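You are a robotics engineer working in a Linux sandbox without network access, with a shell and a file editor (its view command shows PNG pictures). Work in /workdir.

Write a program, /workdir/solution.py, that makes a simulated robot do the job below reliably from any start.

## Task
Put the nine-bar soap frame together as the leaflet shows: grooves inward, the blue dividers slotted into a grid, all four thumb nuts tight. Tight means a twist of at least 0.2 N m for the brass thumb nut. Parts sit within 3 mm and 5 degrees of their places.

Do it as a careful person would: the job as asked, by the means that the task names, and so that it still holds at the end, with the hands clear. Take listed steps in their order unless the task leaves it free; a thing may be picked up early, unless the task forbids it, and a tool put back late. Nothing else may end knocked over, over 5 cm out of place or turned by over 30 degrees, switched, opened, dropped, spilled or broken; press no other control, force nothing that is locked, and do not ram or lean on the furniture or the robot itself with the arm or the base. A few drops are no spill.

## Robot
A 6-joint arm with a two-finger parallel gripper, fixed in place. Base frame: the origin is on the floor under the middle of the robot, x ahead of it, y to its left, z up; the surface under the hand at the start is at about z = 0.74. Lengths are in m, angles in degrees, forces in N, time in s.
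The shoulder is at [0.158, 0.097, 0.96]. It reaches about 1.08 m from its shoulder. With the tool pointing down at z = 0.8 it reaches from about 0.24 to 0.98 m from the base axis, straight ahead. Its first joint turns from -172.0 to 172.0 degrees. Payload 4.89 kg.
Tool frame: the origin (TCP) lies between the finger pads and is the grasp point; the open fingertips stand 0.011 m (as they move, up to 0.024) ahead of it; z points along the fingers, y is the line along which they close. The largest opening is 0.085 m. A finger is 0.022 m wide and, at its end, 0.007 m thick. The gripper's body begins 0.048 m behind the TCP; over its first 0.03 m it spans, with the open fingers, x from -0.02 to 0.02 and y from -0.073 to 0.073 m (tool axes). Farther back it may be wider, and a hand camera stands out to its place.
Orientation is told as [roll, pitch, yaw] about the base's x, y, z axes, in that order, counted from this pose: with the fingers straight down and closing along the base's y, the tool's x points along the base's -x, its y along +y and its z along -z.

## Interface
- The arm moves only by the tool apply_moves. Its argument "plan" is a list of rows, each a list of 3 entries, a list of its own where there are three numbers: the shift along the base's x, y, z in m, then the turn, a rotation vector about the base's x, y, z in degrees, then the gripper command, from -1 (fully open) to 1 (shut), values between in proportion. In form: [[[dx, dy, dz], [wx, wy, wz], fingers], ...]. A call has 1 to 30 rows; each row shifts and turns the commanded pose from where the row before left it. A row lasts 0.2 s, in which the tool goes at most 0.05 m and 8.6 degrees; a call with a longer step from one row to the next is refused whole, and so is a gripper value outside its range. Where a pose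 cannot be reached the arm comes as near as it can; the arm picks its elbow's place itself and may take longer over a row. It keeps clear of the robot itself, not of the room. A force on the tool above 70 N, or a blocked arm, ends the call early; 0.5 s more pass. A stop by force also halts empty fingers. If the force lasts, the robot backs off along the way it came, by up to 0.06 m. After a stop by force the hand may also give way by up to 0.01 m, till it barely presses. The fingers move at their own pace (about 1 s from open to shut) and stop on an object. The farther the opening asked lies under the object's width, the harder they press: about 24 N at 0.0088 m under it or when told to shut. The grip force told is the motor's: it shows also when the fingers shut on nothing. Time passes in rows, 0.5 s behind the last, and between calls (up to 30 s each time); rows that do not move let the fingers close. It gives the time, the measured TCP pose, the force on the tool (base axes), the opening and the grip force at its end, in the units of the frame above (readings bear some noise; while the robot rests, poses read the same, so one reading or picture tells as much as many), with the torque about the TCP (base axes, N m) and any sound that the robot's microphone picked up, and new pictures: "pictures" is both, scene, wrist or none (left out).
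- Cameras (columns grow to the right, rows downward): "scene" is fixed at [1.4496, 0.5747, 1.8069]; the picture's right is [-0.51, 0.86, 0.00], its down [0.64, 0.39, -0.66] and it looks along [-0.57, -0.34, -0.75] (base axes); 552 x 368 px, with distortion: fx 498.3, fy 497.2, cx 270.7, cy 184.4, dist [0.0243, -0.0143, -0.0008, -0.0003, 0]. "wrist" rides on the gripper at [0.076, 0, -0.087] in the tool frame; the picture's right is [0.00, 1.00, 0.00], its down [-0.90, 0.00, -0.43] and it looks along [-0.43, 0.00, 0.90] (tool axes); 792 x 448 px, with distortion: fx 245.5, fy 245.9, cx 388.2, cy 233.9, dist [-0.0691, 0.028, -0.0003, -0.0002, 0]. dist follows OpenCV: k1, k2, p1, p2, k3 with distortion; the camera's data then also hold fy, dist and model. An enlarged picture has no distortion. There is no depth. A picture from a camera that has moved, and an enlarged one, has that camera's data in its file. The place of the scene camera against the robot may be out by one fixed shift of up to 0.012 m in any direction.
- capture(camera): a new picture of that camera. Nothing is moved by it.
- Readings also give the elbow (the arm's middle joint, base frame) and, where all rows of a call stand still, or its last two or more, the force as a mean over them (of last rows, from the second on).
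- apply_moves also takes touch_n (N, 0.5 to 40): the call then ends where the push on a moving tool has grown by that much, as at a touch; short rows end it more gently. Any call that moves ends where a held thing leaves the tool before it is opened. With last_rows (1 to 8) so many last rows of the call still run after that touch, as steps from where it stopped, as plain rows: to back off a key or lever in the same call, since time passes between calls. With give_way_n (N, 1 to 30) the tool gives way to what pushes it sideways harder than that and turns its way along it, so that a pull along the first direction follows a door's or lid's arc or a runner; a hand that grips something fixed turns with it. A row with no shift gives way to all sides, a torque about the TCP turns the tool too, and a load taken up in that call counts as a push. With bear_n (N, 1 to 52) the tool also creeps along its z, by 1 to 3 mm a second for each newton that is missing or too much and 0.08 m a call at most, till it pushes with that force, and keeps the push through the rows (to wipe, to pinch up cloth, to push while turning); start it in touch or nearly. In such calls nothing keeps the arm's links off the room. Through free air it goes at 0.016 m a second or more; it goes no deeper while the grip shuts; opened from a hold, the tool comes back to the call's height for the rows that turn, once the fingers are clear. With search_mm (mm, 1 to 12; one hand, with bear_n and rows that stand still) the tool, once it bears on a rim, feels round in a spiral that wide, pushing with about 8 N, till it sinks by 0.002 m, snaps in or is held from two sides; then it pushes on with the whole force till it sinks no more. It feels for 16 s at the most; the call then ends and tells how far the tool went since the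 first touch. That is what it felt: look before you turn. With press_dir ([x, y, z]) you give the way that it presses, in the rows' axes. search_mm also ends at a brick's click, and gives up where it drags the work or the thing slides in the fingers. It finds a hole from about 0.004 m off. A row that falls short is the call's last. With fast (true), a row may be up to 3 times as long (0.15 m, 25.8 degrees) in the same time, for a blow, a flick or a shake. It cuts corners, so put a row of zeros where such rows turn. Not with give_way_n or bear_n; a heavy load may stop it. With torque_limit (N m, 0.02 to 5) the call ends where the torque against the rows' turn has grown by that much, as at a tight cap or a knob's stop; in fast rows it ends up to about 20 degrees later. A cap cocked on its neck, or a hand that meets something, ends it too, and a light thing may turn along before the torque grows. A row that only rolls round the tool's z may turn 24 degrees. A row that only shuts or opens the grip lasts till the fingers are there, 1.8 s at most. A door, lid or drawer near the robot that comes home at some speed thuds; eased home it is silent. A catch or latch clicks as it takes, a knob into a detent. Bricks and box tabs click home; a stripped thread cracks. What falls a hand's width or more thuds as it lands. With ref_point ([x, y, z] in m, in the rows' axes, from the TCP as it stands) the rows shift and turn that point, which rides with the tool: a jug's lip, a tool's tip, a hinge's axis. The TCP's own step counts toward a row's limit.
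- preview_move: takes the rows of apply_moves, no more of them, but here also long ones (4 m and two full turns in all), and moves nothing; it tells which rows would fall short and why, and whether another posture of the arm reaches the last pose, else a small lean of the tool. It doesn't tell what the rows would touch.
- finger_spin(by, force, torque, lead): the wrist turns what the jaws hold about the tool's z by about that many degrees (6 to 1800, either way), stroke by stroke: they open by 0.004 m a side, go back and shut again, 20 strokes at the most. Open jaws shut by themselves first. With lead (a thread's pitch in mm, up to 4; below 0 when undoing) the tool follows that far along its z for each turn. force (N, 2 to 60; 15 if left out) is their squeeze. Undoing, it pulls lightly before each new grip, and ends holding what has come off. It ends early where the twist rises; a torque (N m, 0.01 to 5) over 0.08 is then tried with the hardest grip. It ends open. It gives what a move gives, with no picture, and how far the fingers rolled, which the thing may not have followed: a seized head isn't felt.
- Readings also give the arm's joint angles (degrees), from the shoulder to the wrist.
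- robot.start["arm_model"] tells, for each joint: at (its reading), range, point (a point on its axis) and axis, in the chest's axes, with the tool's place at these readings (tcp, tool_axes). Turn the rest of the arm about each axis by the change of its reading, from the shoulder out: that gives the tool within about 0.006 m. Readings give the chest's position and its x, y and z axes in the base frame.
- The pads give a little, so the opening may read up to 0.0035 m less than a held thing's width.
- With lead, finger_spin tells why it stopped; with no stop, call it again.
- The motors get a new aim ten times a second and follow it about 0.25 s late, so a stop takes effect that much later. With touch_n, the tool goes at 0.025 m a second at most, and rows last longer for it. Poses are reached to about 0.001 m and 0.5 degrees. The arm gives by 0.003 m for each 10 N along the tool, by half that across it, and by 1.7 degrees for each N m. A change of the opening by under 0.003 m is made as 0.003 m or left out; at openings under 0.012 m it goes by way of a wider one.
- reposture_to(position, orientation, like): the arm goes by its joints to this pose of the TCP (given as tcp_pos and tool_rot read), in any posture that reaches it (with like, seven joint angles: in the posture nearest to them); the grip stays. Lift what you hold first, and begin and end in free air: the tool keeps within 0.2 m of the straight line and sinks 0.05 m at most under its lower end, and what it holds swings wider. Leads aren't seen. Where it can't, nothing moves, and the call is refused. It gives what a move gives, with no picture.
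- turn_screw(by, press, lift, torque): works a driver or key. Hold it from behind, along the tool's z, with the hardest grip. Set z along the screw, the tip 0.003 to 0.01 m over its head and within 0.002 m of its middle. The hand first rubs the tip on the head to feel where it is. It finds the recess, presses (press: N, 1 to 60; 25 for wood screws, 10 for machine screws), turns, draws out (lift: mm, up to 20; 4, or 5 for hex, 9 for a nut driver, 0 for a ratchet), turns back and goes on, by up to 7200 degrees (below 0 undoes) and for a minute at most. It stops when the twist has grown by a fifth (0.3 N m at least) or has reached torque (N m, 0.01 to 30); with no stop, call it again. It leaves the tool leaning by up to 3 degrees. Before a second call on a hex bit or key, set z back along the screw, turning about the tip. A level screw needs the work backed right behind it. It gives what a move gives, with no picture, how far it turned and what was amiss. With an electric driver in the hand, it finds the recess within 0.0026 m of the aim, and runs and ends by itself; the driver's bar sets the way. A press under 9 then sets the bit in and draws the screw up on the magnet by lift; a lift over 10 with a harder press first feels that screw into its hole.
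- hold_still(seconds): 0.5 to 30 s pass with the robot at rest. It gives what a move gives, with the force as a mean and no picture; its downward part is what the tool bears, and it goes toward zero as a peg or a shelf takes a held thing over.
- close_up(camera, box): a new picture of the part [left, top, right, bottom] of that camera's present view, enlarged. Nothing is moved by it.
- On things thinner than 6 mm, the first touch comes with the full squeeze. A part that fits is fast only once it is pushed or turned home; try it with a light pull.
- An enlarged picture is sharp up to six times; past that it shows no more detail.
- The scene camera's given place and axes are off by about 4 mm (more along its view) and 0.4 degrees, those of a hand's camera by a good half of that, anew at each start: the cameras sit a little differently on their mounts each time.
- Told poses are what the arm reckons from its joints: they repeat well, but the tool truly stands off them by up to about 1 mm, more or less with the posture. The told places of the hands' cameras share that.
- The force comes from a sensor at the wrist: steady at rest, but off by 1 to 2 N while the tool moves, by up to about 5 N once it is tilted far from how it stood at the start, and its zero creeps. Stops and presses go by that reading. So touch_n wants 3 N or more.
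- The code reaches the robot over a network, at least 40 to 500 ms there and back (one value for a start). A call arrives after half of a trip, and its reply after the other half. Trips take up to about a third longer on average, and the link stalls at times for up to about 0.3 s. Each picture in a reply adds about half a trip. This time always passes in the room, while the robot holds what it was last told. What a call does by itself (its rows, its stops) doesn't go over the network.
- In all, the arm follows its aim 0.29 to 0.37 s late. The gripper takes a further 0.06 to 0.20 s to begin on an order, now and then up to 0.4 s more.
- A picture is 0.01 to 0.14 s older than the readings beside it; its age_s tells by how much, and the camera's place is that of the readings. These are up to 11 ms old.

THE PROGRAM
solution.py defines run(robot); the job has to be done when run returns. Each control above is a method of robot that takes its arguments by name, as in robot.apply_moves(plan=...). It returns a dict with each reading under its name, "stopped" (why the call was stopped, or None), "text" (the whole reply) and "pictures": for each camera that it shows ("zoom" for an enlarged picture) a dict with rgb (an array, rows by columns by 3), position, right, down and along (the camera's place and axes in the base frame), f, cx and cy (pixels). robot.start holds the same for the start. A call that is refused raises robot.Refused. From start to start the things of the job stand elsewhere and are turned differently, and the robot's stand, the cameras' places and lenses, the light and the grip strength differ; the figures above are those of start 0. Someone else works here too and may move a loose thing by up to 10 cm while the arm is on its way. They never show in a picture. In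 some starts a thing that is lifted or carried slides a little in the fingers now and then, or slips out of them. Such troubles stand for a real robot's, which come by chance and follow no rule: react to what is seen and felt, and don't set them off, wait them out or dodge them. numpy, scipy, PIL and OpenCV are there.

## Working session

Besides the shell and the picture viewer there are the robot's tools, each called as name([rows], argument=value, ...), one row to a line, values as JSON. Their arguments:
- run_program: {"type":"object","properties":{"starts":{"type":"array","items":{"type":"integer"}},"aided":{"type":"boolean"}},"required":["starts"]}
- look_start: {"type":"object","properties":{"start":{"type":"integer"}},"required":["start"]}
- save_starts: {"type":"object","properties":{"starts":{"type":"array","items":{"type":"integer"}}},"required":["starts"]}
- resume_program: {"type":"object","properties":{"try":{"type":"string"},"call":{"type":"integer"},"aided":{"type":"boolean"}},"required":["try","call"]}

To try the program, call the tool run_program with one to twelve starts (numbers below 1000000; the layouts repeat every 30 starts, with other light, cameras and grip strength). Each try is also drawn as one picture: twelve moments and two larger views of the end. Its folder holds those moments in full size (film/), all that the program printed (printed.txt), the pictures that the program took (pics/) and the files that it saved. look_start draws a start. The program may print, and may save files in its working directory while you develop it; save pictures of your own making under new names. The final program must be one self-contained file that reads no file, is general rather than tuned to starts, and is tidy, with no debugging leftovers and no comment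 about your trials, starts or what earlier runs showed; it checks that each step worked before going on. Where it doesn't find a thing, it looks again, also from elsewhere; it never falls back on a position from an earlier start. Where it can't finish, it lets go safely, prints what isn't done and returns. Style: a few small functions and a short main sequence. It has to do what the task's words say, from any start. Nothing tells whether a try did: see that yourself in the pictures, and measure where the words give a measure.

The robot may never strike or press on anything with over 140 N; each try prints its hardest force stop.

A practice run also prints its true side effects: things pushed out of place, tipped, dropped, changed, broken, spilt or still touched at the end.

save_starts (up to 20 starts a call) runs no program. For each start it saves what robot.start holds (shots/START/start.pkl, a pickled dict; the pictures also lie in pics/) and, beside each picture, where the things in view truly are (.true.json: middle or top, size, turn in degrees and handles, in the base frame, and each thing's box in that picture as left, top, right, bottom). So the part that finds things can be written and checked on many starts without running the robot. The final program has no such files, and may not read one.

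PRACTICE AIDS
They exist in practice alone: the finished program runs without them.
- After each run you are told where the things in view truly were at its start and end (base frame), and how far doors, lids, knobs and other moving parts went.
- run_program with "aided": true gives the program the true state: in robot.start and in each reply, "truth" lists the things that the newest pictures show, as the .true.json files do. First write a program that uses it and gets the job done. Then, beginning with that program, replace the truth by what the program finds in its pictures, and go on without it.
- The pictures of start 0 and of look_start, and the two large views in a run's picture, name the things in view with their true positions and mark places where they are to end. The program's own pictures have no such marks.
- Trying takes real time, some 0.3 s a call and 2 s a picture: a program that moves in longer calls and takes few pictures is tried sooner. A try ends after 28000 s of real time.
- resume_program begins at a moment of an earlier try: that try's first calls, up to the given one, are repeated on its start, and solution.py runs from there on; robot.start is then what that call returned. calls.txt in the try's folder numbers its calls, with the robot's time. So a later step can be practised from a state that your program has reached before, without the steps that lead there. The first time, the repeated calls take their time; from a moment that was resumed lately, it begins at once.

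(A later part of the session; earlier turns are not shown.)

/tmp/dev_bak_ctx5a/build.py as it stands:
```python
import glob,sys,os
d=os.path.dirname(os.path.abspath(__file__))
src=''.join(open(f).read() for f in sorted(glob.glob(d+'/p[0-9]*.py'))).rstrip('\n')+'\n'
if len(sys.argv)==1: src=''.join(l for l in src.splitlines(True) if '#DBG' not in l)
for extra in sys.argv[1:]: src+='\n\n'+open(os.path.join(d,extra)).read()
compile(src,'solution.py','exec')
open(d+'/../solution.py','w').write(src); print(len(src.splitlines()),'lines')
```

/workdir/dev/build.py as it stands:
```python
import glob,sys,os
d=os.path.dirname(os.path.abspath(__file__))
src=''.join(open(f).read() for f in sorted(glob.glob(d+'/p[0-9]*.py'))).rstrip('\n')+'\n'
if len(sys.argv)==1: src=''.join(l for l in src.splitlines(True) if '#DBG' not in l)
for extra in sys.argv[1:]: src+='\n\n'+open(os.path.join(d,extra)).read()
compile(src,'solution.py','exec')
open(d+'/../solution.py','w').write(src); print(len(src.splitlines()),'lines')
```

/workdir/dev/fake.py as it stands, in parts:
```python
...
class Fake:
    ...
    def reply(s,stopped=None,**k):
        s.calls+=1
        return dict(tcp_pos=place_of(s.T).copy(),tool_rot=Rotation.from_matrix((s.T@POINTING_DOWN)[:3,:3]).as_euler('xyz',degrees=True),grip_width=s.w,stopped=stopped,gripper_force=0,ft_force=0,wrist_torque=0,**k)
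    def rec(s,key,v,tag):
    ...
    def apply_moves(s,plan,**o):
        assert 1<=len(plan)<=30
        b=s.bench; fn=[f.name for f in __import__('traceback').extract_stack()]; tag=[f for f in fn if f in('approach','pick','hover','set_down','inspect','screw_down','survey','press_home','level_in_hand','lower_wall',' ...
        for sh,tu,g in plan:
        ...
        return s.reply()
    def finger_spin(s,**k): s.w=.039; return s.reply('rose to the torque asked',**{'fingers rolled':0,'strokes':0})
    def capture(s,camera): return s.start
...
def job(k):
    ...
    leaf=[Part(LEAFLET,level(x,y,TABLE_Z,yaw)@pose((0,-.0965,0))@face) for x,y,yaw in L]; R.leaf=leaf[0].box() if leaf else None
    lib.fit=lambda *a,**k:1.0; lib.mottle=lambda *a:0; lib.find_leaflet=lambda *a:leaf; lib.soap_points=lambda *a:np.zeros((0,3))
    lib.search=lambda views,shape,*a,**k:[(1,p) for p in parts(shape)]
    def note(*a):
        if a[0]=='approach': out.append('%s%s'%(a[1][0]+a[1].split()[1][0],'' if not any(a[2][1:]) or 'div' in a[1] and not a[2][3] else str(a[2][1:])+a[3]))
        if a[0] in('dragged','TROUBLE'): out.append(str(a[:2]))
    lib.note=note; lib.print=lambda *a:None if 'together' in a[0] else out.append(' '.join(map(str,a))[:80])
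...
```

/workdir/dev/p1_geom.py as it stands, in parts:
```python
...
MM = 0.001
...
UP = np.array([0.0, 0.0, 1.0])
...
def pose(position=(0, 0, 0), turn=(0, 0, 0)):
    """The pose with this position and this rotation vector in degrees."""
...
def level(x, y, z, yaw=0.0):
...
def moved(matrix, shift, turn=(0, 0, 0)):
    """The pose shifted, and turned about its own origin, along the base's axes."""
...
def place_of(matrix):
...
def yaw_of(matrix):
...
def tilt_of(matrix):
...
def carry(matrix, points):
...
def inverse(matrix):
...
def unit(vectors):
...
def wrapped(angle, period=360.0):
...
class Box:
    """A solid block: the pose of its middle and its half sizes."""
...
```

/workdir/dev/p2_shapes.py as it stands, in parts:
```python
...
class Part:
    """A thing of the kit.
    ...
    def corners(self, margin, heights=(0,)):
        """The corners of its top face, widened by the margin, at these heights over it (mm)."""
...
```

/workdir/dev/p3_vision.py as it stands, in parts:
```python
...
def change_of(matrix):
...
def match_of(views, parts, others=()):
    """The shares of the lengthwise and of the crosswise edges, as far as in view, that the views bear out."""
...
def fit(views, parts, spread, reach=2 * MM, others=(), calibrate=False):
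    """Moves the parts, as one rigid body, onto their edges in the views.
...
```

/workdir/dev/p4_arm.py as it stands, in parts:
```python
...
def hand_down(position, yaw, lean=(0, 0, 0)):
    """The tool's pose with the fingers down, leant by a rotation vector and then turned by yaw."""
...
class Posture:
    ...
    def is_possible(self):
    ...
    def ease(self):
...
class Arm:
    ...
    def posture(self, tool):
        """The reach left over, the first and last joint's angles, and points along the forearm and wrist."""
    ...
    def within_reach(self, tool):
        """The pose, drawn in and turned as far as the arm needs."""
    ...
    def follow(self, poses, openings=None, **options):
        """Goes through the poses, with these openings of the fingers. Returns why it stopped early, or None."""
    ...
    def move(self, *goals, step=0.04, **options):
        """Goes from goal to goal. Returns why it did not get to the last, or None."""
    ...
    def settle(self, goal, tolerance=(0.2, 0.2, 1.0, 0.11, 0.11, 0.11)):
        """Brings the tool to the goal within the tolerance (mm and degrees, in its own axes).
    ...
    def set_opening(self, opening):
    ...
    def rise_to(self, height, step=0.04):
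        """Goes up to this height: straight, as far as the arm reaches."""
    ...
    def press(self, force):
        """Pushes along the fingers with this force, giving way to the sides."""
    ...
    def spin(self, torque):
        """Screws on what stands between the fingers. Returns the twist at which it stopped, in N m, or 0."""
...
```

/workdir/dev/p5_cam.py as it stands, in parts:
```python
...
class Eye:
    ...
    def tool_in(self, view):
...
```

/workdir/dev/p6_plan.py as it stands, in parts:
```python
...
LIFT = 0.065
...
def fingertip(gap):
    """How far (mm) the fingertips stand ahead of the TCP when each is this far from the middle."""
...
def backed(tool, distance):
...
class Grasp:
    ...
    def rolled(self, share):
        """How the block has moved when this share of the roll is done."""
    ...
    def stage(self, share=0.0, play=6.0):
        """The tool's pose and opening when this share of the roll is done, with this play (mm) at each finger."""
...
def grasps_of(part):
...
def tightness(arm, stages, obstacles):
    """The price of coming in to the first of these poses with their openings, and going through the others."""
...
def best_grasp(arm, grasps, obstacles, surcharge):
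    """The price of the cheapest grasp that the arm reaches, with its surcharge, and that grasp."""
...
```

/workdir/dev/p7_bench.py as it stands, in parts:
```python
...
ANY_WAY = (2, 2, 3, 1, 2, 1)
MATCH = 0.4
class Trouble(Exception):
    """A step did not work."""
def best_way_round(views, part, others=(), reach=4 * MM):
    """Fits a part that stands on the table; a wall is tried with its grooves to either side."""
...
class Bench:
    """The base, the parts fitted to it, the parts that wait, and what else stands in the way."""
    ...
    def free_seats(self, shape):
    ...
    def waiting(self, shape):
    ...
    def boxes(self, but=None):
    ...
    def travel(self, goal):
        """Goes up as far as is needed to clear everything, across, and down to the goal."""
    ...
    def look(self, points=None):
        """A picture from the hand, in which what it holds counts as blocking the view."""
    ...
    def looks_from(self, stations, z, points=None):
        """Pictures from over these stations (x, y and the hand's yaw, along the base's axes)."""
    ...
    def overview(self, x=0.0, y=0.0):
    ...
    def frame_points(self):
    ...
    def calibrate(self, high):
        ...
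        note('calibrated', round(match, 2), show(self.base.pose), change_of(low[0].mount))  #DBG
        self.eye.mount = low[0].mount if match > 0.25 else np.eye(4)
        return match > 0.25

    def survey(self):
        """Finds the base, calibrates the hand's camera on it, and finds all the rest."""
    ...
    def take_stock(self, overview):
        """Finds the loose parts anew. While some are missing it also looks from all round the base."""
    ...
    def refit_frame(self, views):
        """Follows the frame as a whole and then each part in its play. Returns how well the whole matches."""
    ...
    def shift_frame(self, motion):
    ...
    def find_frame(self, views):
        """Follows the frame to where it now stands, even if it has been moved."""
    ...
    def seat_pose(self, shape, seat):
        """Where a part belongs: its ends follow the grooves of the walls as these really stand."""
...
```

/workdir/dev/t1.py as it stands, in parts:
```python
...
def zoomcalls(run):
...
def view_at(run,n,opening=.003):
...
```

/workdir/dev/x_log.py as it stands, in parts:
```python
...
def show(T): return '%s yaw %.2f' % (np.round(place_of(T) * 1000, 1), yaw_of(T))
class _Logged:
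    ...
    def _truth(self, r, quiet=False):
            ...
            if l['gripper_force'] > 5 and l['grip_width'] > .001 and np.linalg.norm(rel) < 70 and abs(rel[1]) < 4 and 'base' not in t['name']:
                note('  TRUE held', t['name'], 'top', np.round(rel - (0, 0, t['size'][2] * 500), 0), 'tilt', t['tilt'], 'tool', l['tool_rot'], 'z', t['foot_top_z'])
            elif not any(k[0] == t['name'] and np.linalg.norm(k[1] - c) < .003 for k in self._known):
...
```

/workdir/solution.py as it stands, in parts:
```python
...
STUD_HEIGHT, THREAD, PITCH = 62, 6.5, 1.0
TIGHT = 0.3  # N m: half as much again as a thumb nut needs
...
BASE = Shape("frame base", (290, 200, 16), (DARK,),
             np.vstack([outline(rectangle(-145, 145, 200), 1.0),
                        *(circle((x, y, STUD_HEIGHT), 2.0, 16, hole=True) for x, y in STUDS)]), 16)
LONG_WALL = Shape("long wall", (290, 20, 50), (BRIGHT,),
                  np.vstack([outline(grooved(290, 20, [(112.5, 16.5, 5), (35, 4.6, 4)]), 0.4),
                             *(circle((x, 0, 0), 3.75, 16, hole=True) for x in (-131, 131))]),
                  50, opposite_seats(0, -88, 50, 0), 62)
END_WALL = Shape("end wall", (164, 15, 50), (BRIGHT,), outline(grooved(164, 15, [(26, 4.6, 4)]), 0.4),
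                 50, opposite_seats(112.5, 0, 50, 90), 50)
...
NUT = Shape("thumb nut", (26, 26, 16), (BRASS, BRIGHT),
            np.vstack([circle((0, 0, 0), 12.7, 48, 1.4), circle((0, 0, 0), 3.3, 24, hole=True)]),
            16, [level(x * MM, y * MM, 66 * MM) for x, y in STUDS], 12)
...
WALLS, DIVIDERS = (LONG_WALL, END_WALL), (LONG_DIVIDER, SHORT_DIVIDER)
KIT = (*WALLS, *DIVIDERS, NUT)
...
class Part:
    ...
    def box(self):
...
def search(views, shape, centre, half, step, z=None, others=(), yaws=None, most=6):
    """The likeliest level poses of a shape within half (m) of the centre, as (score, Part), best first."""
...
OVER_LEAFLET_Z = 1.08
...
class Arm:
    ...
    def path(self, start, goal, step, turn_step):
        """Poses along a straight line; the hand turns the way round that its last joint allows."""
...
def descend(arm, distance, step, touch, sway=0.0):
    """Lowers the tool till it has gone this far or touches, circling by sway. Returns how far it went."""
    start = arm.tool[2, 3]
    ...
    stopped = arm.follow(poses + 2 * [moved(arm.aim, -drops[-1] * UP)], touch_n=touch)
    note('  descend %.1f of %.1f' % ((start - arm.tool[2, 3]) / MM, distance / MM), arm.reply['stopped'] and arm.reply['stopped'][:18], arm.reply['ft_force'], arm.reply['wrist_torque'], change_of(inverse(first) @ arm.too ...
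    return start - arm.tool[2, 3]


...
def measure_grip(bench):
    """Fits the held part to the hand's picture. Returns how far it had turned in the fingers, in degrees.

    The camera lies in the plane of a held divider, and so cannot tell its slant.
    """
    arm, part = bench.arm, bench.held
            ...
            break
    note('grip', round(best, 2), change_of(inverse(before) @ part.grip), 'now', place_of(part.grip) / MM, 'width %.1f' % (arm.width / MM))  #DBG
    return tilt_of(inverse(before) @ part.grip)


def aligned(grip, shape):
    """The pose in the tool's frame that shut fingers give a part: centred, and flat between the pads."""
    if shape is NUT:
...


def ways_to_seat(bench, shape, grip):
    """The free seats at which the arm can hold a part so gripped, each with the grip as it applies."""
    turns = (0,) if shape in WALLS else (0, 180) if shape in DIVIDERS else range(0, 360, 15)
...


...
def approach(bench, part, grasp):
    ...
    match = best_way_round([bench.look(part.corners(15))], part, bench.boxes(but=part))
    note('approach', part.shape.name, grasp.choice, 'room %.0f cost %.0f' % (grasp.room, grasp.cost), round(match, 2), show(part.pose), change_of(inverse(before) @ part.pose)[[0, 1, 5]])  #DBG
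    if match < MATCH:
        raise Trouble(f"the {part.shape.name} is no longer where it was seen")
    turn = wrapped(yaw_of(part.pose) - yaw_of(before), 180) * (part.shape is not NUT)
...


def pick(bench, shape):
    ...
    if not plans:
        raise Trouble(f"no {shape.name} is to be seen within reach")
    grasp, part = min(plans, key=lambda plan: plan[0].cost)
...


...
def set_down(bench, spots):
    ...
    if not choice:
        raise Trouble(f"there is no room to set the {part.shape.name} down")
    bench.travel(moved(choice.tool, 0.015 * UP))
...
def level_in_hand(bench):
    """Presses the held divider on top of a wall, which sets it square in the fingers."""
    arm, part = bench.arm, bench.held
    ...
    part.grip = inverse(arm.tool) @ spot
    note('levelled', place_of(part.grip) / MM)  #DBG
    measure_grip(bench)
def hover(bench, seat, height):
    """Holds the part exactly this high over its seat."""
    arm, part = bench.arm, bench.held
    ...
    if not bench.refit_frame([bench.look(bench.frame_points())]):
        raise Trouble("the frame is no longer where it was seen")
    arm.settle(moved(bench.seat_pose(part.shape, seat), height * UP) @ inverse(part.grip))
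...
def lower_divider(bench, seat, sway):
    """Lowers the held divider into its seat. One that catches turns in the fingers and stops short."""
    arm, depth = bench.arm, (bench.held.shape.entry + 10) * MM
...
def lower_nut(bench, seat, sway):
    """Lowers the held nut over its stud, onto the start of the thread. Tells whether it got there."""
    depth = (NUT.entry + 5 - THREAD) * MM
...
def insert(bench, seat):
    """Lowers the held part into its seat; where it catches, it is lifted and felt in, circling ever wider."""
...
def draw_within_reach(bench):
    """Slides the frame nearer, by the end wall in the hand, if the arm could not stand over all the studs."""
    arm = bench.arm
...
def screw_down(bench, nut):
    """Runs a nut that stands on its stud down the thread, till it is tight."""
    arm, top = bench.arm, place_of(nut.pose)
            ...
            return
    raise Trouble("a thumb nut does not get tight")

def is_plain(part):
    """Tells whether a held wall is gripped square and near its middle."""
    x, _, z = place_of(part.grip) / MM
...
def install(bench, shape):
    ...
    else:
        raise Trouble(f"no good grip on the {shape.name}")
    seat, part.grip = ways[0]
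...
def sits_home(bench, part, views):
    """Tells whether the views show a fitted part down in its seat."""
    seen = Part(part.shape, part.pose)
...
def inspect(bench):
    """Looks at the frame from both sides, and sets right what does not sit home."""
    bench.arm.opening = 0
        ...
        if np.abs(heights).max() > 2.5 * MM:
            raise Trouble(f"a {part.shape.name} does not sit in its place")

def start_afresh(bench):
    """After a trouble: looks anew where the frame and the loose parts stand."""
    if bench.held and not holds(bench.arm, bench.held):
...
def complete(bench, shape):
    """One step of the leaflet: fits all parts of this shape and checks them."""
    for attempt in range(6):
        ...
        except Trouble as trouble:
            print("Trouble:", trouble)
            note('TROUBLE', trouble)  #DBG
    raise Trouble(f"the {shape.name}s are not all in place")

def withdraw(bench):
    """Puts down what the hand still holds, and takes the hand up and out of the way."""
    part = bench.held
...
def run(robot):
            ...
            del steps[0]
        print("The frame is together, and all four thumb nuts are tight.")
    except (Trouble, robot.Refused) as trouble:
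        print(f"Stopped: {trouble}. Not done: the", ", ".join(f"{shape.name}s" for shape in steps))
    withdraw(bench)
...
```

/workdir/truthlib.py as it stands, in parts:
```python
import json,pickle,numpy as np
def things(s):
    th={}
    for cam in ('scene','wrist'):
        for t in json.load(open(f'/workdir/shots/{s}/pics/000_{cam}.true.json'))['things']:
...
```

```bash
cd /workdir/dev; cat > p8_job.py <<'EOF'
# ---------------------------------------------------------------- taking a part

def descend(arm, distance, step, touch, sway=0.0):
    """Lowers the tool till it has gone this far or touches, circling by sway. Returns how far it went."""
    start = arm.tool[2, 3]
    first = arm.tool  #DBG
    drops = np.linspace(0, max(distance, 0), int(max(distance, 0) / step) + 2)[1:]
    poses = [moved(arm.aim, (sway * np.cos(k), sway * np.sin(k), -drop)) for k, drop in enumerate(drops)]
    arm.follow(poses + 2 * [moved(arm.aim, -drops[-1] * UP)], touch_n=touch)
    note('  descend %.1f of %.1f' % ((start - arm.tool[2, 3]) / MM, distance / MM), arm.reply['stopped'] and arm.reply['stopped'][:18], arm.reply['ft_force'], arm.reply['wrist_torque'], change_of(inverse(first) @ arm.tool))  #DBG
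    return start - arm.tool[2, 3]


def holds(arm, part):
    return -4 < arm.width / MM - part.shape.size[1] < 2.5 and arm.width > 1 * MM


def check_hold(bench):
    if not holds(bench.arm, bench.held):
        raise Trouble(f"the {bench.held.shape.name} is no longer in the hand")


def measure_grip(bench):
    """Fits the held part to the hand's picture. Returns how far it had turned in the fingers, in degrees.

    One picture tells how far a part has slid out of the fingers, but its slant only if it is a long wall.
    """
    check_hold(bench)
    arm, part = bench.arm, bench.held
    before, top = part.grip, carry(part.grip, Part(part.shape, np.eye(4)).corners(0, (0, -15)))
    view = bench.eye.look(carry(arm.tool, np.maximum(top, (-0.02, -1, -1))))
    tool, best = bench.eye.tool_in(view), MATCH
    slants = (0, -4, 4, -8, 8) if part.shape is LONG_WALL else (0,)
    for sink, slant in product((0, 6), slants):
        trial = Part(part.shape, tool @ pose((0, 0, sink * MM), (0, slant, 0)) @ before)
        match = fit([view], [trial], (0.3, 1, 5, 0.3, 3 if part.shape is LONG_WALL else 0.05, 0.5), 4 * MM).mean()
        if match > best:
            best, part.grip = match, inverse(tool) @ trial.pose
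        if best > 0.85:
            break
    note('grip', round(best, 2), change_of(inverse(before) @ part.grip), 'now', place_of(part.grip) / MM, 'width %.1f' % (arm.width / MM))  #DBG
    return tilt_of(inverse(before) @ part.grip)


def aligned(grip, shape):
    """The pose in the tool's frame that shut fingers give a part: centred, and flat between the pads."""
    if shape is NUT:
        up = unit(grip[:3, 2] * (1, 0, 1))
        along = unit(np.cross((0, -1, 0), up))
    else:
        along = unit(grip[:3, 0] * (1, 0, 1))
        up = np.cross(along, (0, np.sign(grip[1, 1]), 0))
    matrix = pose(place_of(grip) * (1, 0, 1))
    matrix[:3, :3] = np.column_stack([along, np.cross(up, along), up])
    return matrix


def ways_to_seat(bench, shape, grip):
    """The free seats at which the arm can hold a part so gripped, each with the grip as it applies."""
    turns = (0,) if shape in WALLS else (0, 180) if shape in DIVIDERS else range(0, 360, 15)
    ways = []
    for seat, turn in product(bench.free_seats(shape), turns):
        turned = grip @ level(0, 0, 0, turn)
        postures = [bench.arm.posture(moved(bench.base.pose @ seat, rise * UP) @ inverse(turned))
                    for rise in (0, (shape.entry + 20) * MM)]
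        if all(posture.is_possible() for posture in postures):
            ways.append((abs(postures[0].roll), seat, turned))
    return [way[1:] for way in sorted(ways, key=lambda way: way[0])]


def plan(bench, part):
    """The price and the best grasp for a loose part. One that the arm can't bring to a seat is second choice."""
    def surcharge(grasp):
        grip = aligned(inverse(grasp.stage(1, 0)[0]) @ grasp.rolled(1) @ part.pose, part.shape)
        return 0 if ways_to_seat(bench, part.shape, grip) else 12

    return best_grasp(bench.arm, grasps_of(part), bench.obstacles(but=part), surcharge)


def look_again(bench, part, grasp):
    """Follows a loose part in a new picture, and the grasp with it."""
    before = part.pose
    match = best_way_round([bench.look(part.corners(15))], part, bench.boxes(but=part))
    note('approach', part.shape.name, (grasp.along, grasp.tip, grasp.rake), 'room %.0f cost %.0f' % (grasp.room, grasp.cost), round(match, 2), show(part.pose), change_of(inverse(before) @ part.pose)[[0, 1, 5]])  #DBG
    if match < MATCH:
        raise Trouble(f"the {part.shape.name} is no longer where it was seen")
    turn = wrapped(yaw_of(part.pose) - yaw_of(before), 180) * (part.shape is not NUT)
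    grasp.box = Box(level(*place_of(part.pose), turn) @ pose(-place_of(before)) @ grasp.box.pose, grasp.box.half)


def close_on(arm, grasp):
    """Shuts the fingers, after the roll that a tipped grasp needs."""
    if grasp.tip:
        shares = np.linspace(0, 1, int(abs(grasp.tip) / 2.5) + 2)
        arm.follow(*zip(*(grasp.stage(share, 2) for share in (0, 0, *shares, 1, 1))))
        note('  rolled', arm.width, arm.reply['ft_force'], arm.reply['stopped'])  #DBG
    arm.set_opening(0)
    note('  closed', arm.width, arm.reply['gripper_force'], arm.reply['ft_force'], arm.reply['wrist_torque'])  #DBG


def take(bench, part, grasp):
    """Brings the open hand round a loose part, shuts it there and lifts."""
    arm = bench.arm
    tool, arm.opening = grasp.stage()
    bench.travel(backed(tool, LIFT))
    look_again(bench, part, grasp)
    arm.settle(backed(grasp.stage()[0], 0.045), (0.6, 0.3, 1.0, 0.3, 0.3, 0.2))
    try:
        if arm.move(backed(arm.aim, -0.045), step=4 * MM, touch_n=6):
            raise Trouble(f"the fingers met something on their way to the {part.shape.name}")
        look_again(bench, part, grasp)
        close_on(arm, grasp)
        if not holds(arm, part):
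            raise Trouble(f"the fingers did not get hold of the {part.shape.name}")
    except Trouble:
        arm.set_opening(grasp.stage()[1])
        arm.move(backed(arm.aim, LIFT), step=0.01)
        raise
    part.home, part.grip = part.pose, aligned(inverse(arm.tool) @ grasp.rolled(1) @ part.pose, part.shape)
    bench.loose.remove(part)
    bench.held = part
    arm.rise_to(arm.aim[2, 3] + LIFT, step=0.01)
    note('  lifted', arm.width, arm.reply['stopped'], arm.reply['ft_force'], arm.reply['wrist_torque'])  #DBG
    measure_grip(bench)


def pick(bench, shape):
    """Takes the loose part of this shape that is easiest to get at."""
    if not bench.waiting(shape):
        bench.take_stock(bench.overview())
    plans = [(*plan(bench, part), part) for part in bench.waiting(shape)]
    _, grasp, part = min(plans, key=lambda plan: plan[0], default=(0, None, None))
    if not grasp:
        raise Trouble(f"no {shape.name} is to be seen within reach")
    take(bench, part, grasp)


def let_go(bench):
    arm, part = bench.arm, bench.held
    arm.set_opening((part.shape.size[1] + 11) * MM)
    arm.move(backed(arm.aim, 0.04), step=0.01)
    bench.held = None


def set_down(bench):
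    """Stands a held wall on the base, at best so that it can be taken either way round; other parts where they were."""
    arm, part, obstacles = bench.arm, bench.held, bench.obstacles()
    spots = [part.home]
    if part.shape in WALLS:
        spots = [bench.base.pose @ level(0, 0, part.shape.size[2] * MM, yaw) for yaw in (15, -15, 165, -165)]
    price, tool = min(((tightness(arm, [(tool, (part.shape.size[1] + 11) * MM)], obstacles)
                        + abs(abs(arm.posture(tool).roll) - 90) / 50, tool)
                       for tool in (spot @ inverse(part.grip) for spot in spots)), key=lambda choice: choice[0])
    if price == np.inf:
        raise Trouble(f"there is no room to set the {part.shape.name} down")
    bench.travel(moved(tool, 0.015 * UP))
    descend(arm, 0.03, 1 * MM, 5)
    check_hold(bench)
    part.pose = tool @ part.grip
    let_go(bench)
    bench.loose.append(part)


# ---------------------------------------------------------------- fitting a part

def level_in_hand(bench):
    """Presses the held divider on top of a wall, which sets it square in the fingers."""
    arm, part = bench.arm, bench.held
    height = part.shape.size[2] * MM
    spots = [wall.pose @ level(0, -2 * MM, height, yaw) for wall in bench.fitted for yaw in (0, 180)
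             if wall.shape in WALLS and wall.shape.size[0] > part.shape.size[0]]
    spot = max(spots, key=lambda spot: arm.posture(moved(spot, 0.07 * UP) @ inverse(part.grip)).ease())
    bench.travel(moved(spot, 0.07 * UP) @ inverse(part.grip))
    descend(arm, 0.085, 1.5 * MM, 7)
    check_hold(bench)
    part.grip = inverse(arm.tool) @ spot
    note('levelled', place_of(part.grip) / MM)  #DBG
    measure_grip(bench)


def hover(bench, seat, height):
    """Holds the part exactly this high over its seat."""
    arm, part = bench.arm, bench.held

    def tool_at(rise):
        return moved(bench.seat_pose(part.shape, seat), rise * UP) @ inverse(part.grip)

    bench.travel(arm.within_reach(tool_at(height + 0.045)))
    if bench.refit_frame([bench.look(bench.frame_points())]).max() < MATCH:
        raise Trouble("the frame is no longer where it was seen")
    arm.move(tool_at(height + 0.012), step=0.01)
    measure_grip(bench)
    arm.settle(tool_at(height))


def lower_wall(bench, seat, sway):
    """Lowers the held wall into its seat, unless it catches. Tells whether it went in."""
    arm, shape = bench.arm, bench.held.shape
    depth = (shape.entry + 5) * MM
    hover(bench, seat, depth)
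    gone = descend(arm, 11 * MM, 0.5 * MM if sway else 1 * MM, 8 if sway else 4, sway)
    if gone < 9 * MM or measure_grip(bench) > 1.5:
        return False
    gone += descend(arm, depth - gone - 5 * MM, 2.5 * MM, 8)
    gone += descend(arm, depth - gone + 2 * MM, 1 * MM, 5)
    if shape is END_WALL and gone < depth - 9 * MM:
        return False
    if gone < depth - 2 * MM:
        arm.press(10)
    return True


def lower_divider(bench, seat, sway):
    """Lowers the held divider into its seat. One that catches turns in the fingers and stops short."""
    arm, depth = bench.arm, (bench.held.shape.entry + 10) * MM
    hover(bench, seat, depth)
    gone = descend(arm, depth - 40 * MM, 0.7 * MM if sway else 1.5 * MM, 8, sway)
    gone += descend(arm, depth - gone - 10 * MM, 2.5 * MM, 8)
    gone += descend(arm, depth - gone + 4 * MM, 1 * MM, 6)
    return gone > depth - 9 * MM


def lower_nut(bench, seat, sway):
    """Lowers the held nut over its stud, onto the start of the thread. Tells whether it got there."""
    depth = (NUT.entry + 5 - THREAD) * MM
    hover(bench, seat, depth + THREAD * MM)
    return descend(bench.arm, depth + 2 * MM, 0.5 * MM if sway else 1 * MM, 5, sway) > depth - 2.5 * MM


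def draw_within_reach(bench):
    """Slides the frame nearer, by the end wall in the hand, if the arm could not stand over all the studs."""
    arm = bench.arm
    over_studs = [hand_down(carry(bench.base.pose @ seat, 0.045 * UP), 0) for seat in NUT.seats]
    shortfall = 10 * MM - min(arm.posture(tool).slack for tool in over_studs)
    if shortfall > 0:
        along, start = bench.base.pose[:3, 0], place_of(arm.tool)
        way = np.sign(along @ (arm.shoulder - start)) * (1.1 * shortfall + 3 * MM)
        arm.move(moved(arm.aim, way * along), step=2 * MM)
        note('dragged', shortfall, place_of(arm.tool) - start, arm.reply['ft_force'], arm.reply['stopped'])  #DBG
        motion = pose((place_of(arm.tool) - start) * (1, 1, 0))
        bench.shift_frame(motion)
        bench.held.pose = motion @ bench.held.pose


def screw_down(bench, nut):
    """Runs a nut that stands on its stud down the thread, till it is tight."""
    arm, top = bench.arm, place_of(nut.pose)
    yaw = arm.posture(hand_down(top, 0)).swing + 75
    arm.opening = 0.04
    bench.travel(hand_down(top + 0.045 * UP, yaw))
    seen = Part(NUT, moved(nut.pose, THREAD * MM / 2 * UP))
    match = fit([bench.look(seen.corners(15))], [seen], (0.5, 0.5, 4, 1, 1, 0.01), 5 * MM).mean()
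    note('on stud', round(match, 2), change_of(inverse(nut.pose) @ seen.pose))  #DBG
    if match < MATCH:
        bench.fitted.remove(nut)
        raise Trouble("a thumb nut is not on its stud")
    for height in (18, 15, 14, 14, 14):
        arm.settle(hand_down(top + height * MM * UP, yaw), (0.4, 0.4, 1.0, 0.3, 0.3, 5))
        nut.tight = arm.spin(TIGHT) >= TIGHT_ENOUGH
        if nut.tight or arm.width < 0.03:
            break
    arm.set_opening(0.04)
    arm.move(moved(arm.aim, 0.04 * UP), step=0.01)
    if not nut.tight:
        raise Trouble("a thumb nut does not get tight")


def is_plain(part):
    """Tells whether a held wall is gripped square and near its middle."""
    x, _, z = place_of(part.grip) / MM
    return abs(x) < 20 and -16 < z < 4 and tilt_of(part.grip) < 4


def get_ready(bench, shape):
    """Gets a part into the hand so that it can be fitted, and returns its seat.

    One that is awkwardly held is set down and taken anew.
    """
    for _ in range(4):
        if not bench.held:
            pick(bench, shape)
        part = bench.held
        ways = ways_to_seat(bench, shape, part.grip)
        if ways and (shape not in WALLS or is_plain(part)):
            seat, part.grip = ways[0]
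            return seat
        set_down(bench)
    raise Trouble(f"no good grip on the {shape.name}")


def install(bench, shape):
    """Takes a part and fits it. Where it catches, it is squared in the hand and felt in, circling ever wider."""
    arm = bench.arm
    lower = lower_wall if shape in WALLS else lower_divider if shape in DIVIDERS else lower_nut
    for sway in (0, 1.0, 1.5, 2.0):
        seat = get_ready(bench, shape)
        went_in = lower(bench, seat, sway * MM)
        check_hold(bench)
        if went_in:
            break
        arm.rise_to(LOW_LOOK_Z + 0.03, step=0.005)
        level_in_hand(bench) if shape in DIVIDERS else set_down(bench)
    else:
        raise Trouble(f"the {shape.name} does not go into its place")
    part = bench.held
    part.seat, part.pose = seat, bench.seat_pose(shape, seat)
    if shape is END_WALL:
        draw_within_reach(bench)
    let_go(bench)
    bench.fitted.append(part)
    if shape is NUT:
        screw_down(bench, part)


# ---------------------------------------------------------------- checking the work

def sits_home(bench, part, views):
    """Tells whether the views show a fitted part down in its seat."""
    seen = Part(part.shape, part.pose)
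    match = fit(views, [seen], ANY_WAY, 4 * MM, bench.boxes(but=part))
    ends = carry(inverse(bench.base.pose @ part.seat) @ seen.pose, Part(part.shape, np.eye(4)).corners(0))
    note('check', part.shape.name, match, change_of(inverse(bench.base.pose @ part.seat) @ seen.pose), ends[:, 2] / MM)  #DBG
    return match.min() > MATCH and ends[:, 2].max() < 2 * MM


def press_home(bench, part):
    """Presses on both ends of a fitted wall or divider. Tells whether they are felt at the height of the seat."""
    arm, heights = bench.arm, []
    arm.opening = 0
    for side in (-1, 1):
        spot = carry(bench.base.pose @ part.seat, (side * 0.36 * part.shape.size[0] * MM, 0, 0))
        swing = arm.posture(hand_down(spot, 0)).swing
        tool = hand_down(spot + fingertip(0) * MM * UP, swing + wrapped(yaw_of(part.pose) + 90 - swing, 180))
        bench.travel(moved(tool, 0.05 * UP))
        descend(arm, 0.06, 2 * MM, 15)
        heights.append(arm.tool[2, 3] - tool[2, 3])
    note('pressed', part.shape.name, np.array(heights) / MM)  #DBG
    return np.abs(heights).max() < 2.5 * MM


def inspect(bench):
    """Looks at the frame from both sides, and sets right what does not sit home."""
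    bench.arm.opening = 0
    views = bench.looks_from([(0.05, 0.03, 90), (-0.05, -0.03, -90)], 0.96, bench.frame_points())
    bench.find_frame(views)
    for part in list(bench.fitted):
        if part.shape is NUT and not (sits_home(bench, part, views) and part.tight):
            screw_down(bench, part)
        elif part.shape is not NUT and not (sits_home(bench, part, views) or press_home(bench, part)):
            bench.fitted.remove(part)
            raise Trouble(f"a {part.shape.name} does not sit in its place")


def start_afresh(bench):
    """After a trouble: looks anew where the frame and the loose parts stand."""
    if bench.held and not holds(bench.arm, bench.held):
        bench.held = None
    views = bench.overview()
    bench.find_frame(views)
    bench.take_stock(views)


def complete(bench, shape):
    """One step of the leaflet: fits all parts of this shape and checks them."""
    for attempt in range(6):
        try:
            if attempt:
                start_afresh(bench)
            while bench.free_seats(shape):
                install(bench, shape)
            return inspect(bench)
        except Trouble as trouble:
            print("Trouble:", trouble)
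            note('TROUBLE', trouble)  #DBG
    raise Trouble(f"the {shape.name}s are not all in place")


def withdraw(bench):
    """Puts down what the hand still holds, and takes the hand up and out of the way."""
    if bench.held and holds(bench.arm, bench.held):
        try:
            set_down(bench)
        except Trouble as trouble:
            print("Trouble:", trouble)
    bench.arm.rise_to(1.0)


def run(robot):
    bench = Bench(robot)
    steps = list(KIT)
    try:
        bench.survey()
        while steps:
            complete(bench, steps[0])
            del steps[0]
        print("The frame is together, and all four thumb nuts are tight.")
    except (Trouble, robot.Refused) as trouble:
        print(f"Stopped: {trouble}. Not done: the", ", ".join(f"{shape.name}s" for shape in steps))
    withdraw(bench)
EOF
python3 - <<'EOF'
def sub(f,a,b,n=1):
    s=open(f).read(); assert s.count(a)>=1,(f,a); open(f,'w').write(s.replace(a,b) if n==0 else s.replace(a,b,n))
f='fake.py'
sub(f,"lib.fit=lambda *a,**k:1.0;","lib.fit=lib.match_of=lambda *a,**k:np.ones(2);")
sub(f,"""        if a[0]=='approach': out.append('%s%s'%(a[1][0]+a[1].split()[1][0],'' if not any(a[2][1:]) or 'div' in a[1] and not a[2][3] else str(a[2][1:])+a[3]))
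        if a[0] in('dragged','TROUBLE'): out.append(str(a[:2]))""","""        if a[0]=='approach' and (n.append(0) or len(n)%2): out.append('%s%s'%(a[1][0]+a[1].split()[1][0],'' if not any(a[2]) or 'div' in a[1] and not a[2][2] else str(a[2]).replace(' ','')+a[3].replace('room ','r').replace(' cost ','c')))
        if a[0] in('dragged','TROUBLE','  high'): out.append(str(a[:2]))
    n=[]""")
sub(f,"return s.reply('rose to the torque asked'","s.w=.039; return s.reply('rose to the torque asked'")
EOF
time python3 fake.py 0 1 9 16 2 7
```

```text
0 t=560 n=188 lw lw(15,8,0)r50c11 ew ew ld ld sd sd tn tn tn tn
1 t=583 n=199 lw(0,-4,0)r53c4 lw(0,44,0)r9c46 ew ew(-15,0,6)r9c9 ew ld ld sd sd tn tn tn tn(0,0,-20)r13c14
9 t=601 n=201 lw(0,-20,0)r11c21 lw(45,-36,0)r7c47 lw ew ('dragged', np.float64(0.03999617420600742)) ew ld ld sd sd tn tn tn tn
      slack 2(set_down)
16 t=559 n=189 lw lw ew ew(0,-12,0)r10c13 ld ld sd sd tn tn tn tn
2 t=558 n=189 lw lw(0,8,0)r50c8 ew(0,-4,0)r7c6 ew(0,-24,0)r23c24 ld ld sd sd tn tn tn tn
7 t=559 n=189 lw(0,16,0)r45c16 lw(-15,-36,0)r16c39 ew ew ld ld sd sd tn tn tn tn
real	0m27.883s
user	0m48.274s
sys	0m0.192s
```

```bash
cd /workdir/dev; cat > x_drop.py <<'EOF'
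import os, pickle
def _pack(v): return dict(image=v.image.astype(np.uint8), told=v.told, mount=v.mount, focal=v.focal, centre=v.centre, blockers=[(b.pose, b.half) for b in v.blockers])
def _parts(ps): return [(p.shape.name, p.pose, None if p.seat is None else [s is p.seat for s in p.shape.seats].index(True)) for p in ps]
def _drop(bench, shape, rng, k, spy):
    arm = bench.arm
    seat = get_ready(bench, shape); part = bench.held
    goal = arm.within_reach(moved(bench.seat_pose(shape, seat), (shape.entry * MM + 0.02) * UP) @ inverse(part.grip))
    follow = arm.follow
    def cut(poses, **o):
        n = int(rng.integers(0, len(poses) - 1)); poses = (poses + 3 * poses[-1:])[:n + 3]
        follow(poses, n * [0] + 3 * [(shape.size[1] + 3) * MM]); return 'dropped'
    arm.follow = cut
    try: bench.travel(goal)
    except Trouble: pass
    del arm.follow
    arm.robot.hold_still(seconds=1.0)
    bench.held = None; at = place_of(arm.tool); arm.opening = 0
    arm.rise_to(OVER_LEAFLET_Z)
    swing = arm.posture(hand_down(at, 0)).swing
    out = dict(shape=shape.name, at=at, wide=[], near=[], close=[], truth={}, frame=_parts(bench.frame), loose=_parts(bench.loose), leaflet=_parts(bench.leaflet), holder=_parts(bench.holder), soap=bench.soap, shoulder=arm.shoulder)
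    for yaw in (90, 0, -90):
        bench.travel(arm.within_reach(hand_down((*at[:2], OVER_LEAFLET_Z), swing + yaw)))
        out['wide'].append(_pack(bench.look()))
        for t in spy['truth']: out['truth'][t['name'], tuple(t['centre'])] = t
        new = [t for t in out['truth'].values() if shape.name in t['name'] and all(np.linalg.norm(np.array(t['centre']) - c) > .004 for c in spy['old'])
               and all(np.linalg.norm(np.array(t['centre'])[:2] - place_of(p.pose)[:2]) > .004 for p in bench.loose + bench.fitted)]
        if shape is not NUT: out['near'].append(_pack(bench.look(np.array([(at[0] + x, at[1] + y, .76) for x in (-.2, .2) for y in (-.2, .2)]))))
        if new:
            c = np.array(new[0]['centre']); r = shape.size[0] * MM * .55 + .01
            out['close'].append(_pack(bench.look(np.array([c + (x, y, 0) for x in (-r, r) for y in (-r, r)]))))
    out['new'] = new
    spy['old'] += [np.array(t['centre']) for t in new]
    note('DROP', k, shape.name, 'at', at, [(t['centre'], t['yaw'], t['tilt'], t['foot_top_z']) for t in new])
    pickle.dump(out, open(f'drop{k}.pkl', 'wb'))
def run(robot):
    import re as _re
    s = int(_re.search(r'start(\d+)', os.getcwd())[1]) if 'start' in os.getcwd() else int(abs(robot.start['tcp_pos'][0]) * 1e4)
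    note('cwd', os.getcwd(), s)
    robot = _Logged(robot); spy = dict(truth=[], old=[]); rng = np.random.default_rng(s + 5)
    tr = robot._truth
    def truth(r, quiet=False):
        th = r.get('truth')
        if th: spy['truth'] = th if isinstance(th, list) else th['things']
        tr(r, quiet)
    robot._truth = truth
    bench = Bench(robot); bench.survey()
    key = round(robot.start['tcp_pos'][0], 3)
    built = ROLES.get(key, 0); k = 0
    for shape in KIT[:built]:
        try: complete(bench, shape)
        except Trouble as t: note('GAVE UP', t); return
    for shape in {0: KIT[:2], 1: KIT[1:2], 2: KIT[2:4], 3: KIT[3:4]}[built] + (NUT,):
        for _ in range(min(len(bench.waiting(shape)), 3)):
            try:
                if shape is not NUT and shape is not KIT[built]:
                    bench.seat_pose = lambda shape, seat: bench.base.pose @ seat
                _drop(bench, shape, rng, k, spy); k += 1
            except Trouble as t:
                note('TROUBLE', t); bench.held = None; bench.arm.set_opening(.04); bench.arm.rise_to(1.0)
                bench.loose = [p for p in bench.loose if p is not spy.get('p')]
EOF
python3 - <<'EOF'
import sys; sys.path.insert(0,'..')
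from truthlib import *
roles={0:0,6:0,19:0,25:1,16:1,12:1,1:2,9:2,27:2,3:3,2:3,18:2}
R={round(start(k)['tcp_pos'][0],3):v for k,v in roles.items()}
print(R,len(R))
open('x_drop.py','a').write('ROLES = %r\n'%R)
EOF
python3 build.py x_log.py x_drop.py; python3 -m pyflakes ../solution.py 2>&1 | head
cat > /tmp/tcal.py <<'EOF'
import sys; sys.path.insert(0,'/workdir/dev'); import os; os.chdir('/workdir/dev')
from t1 import *
for s in (0,1,2,3,6,7,9,10,12,16,18,27):
    run=f'023_start{s}'; log=open(f'../runs/{run}/log.txt').read()
    m=re.search(r'\[(\d+)\] calibrated (\S+) \[(.*?)\] yaw (\S+)',log)
    base=Part(BASE,level(*np.array(m[3].split(),float)*MM,float(m[4])))
    cs=[c for c in zoomcalls(run) if c<=int(m[1])][-6:]
    vs=[view_at(run,c,.03)[0] for c in cs]
    bad=Part(BASE,base.pose@level(.004,.004,0))
    print(s,m[2],np.array([match_of([v],[base]).mean() for v in vs]),np.array([match_of([v],[bad]).mean() for v in vs]))
EOF
python3 /tmp/tcal.py
```

```text
{0.458: 0, 0.374: 0, 0.465: 0, 0.373: 1, 0.436: 1, 0.457: 1, 0.551: 2, 0.483: 2, 0.524: 2, 0.544: 3, 0.571: 3, -0.057: 2} 12
1504 lines
python3.13: No module named pyflakes
0 0.73 [0.83 0.82 0.81 0.84 0.86 0.71] [0.14 0.09 0.01 0.1  0.11 0.04]
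1 0.27 [0.64 0.73 0.83 0.8  0.62 0.87] [0.02 0.05 0.05 0.04 0.07 0.06]
2 0.35 [0.69 0.69 0.65 0.59 0.58 0.44] [0.02 0.02 0.02 0.09 0.05 0.12]
3 0.48 [0.73 0.75 0.76 0.76 0.56 0.64] [0.03 0.06 0.07 0.05 0.1  0.06]
6 0.87 [0.71 0.79 0.72 0.68 0.63 0.68] [0.03 0.04 0.01 0.21 0.04 0.14]
7 0.89 [0.74 0.89 0.74 0.53 0.72 0.72] [0.03 0.04 0.22 0.16 0.04 0.18]
9 0.5 [0.75 0.75 0.75 0.82 0.74 0.63] [0.04 0.05 0.07 0.05 0.11 0.06]
10 0.57 [0.71 0.63 0.57 0.73 0.63 0.63] [0.04 0.11 0.08 0.07 0.09 0.14]
12 0.45 [0.83 0.72 0.75 0.86 0.78 0.68] [0.06 0.05 0.15 0.11 0.1  0.18]
16 0.65 [0.73 0.63 0.79 0.73 0.64 0.73] [0.11 0.16 0.03 0.07 0.1  0.13]
18 0.63 [0.77 0.81 0.82 0.78 0.84 0.83] [0.03 0.09 0.04 0.09 0.05 0.11]
27 0.72 [0.89 0.79 0.89 0.89 0.96 0.89] [0.05 0.09 0.14 0.09 0.1  0.13]
```

```bash
cd /workdir/dev; sed -i 's/match > 0.25/match > 0.3/g' p7_bench.py; python3 build.py x_log.py x_drop.py
```

```text
1504 lines
```

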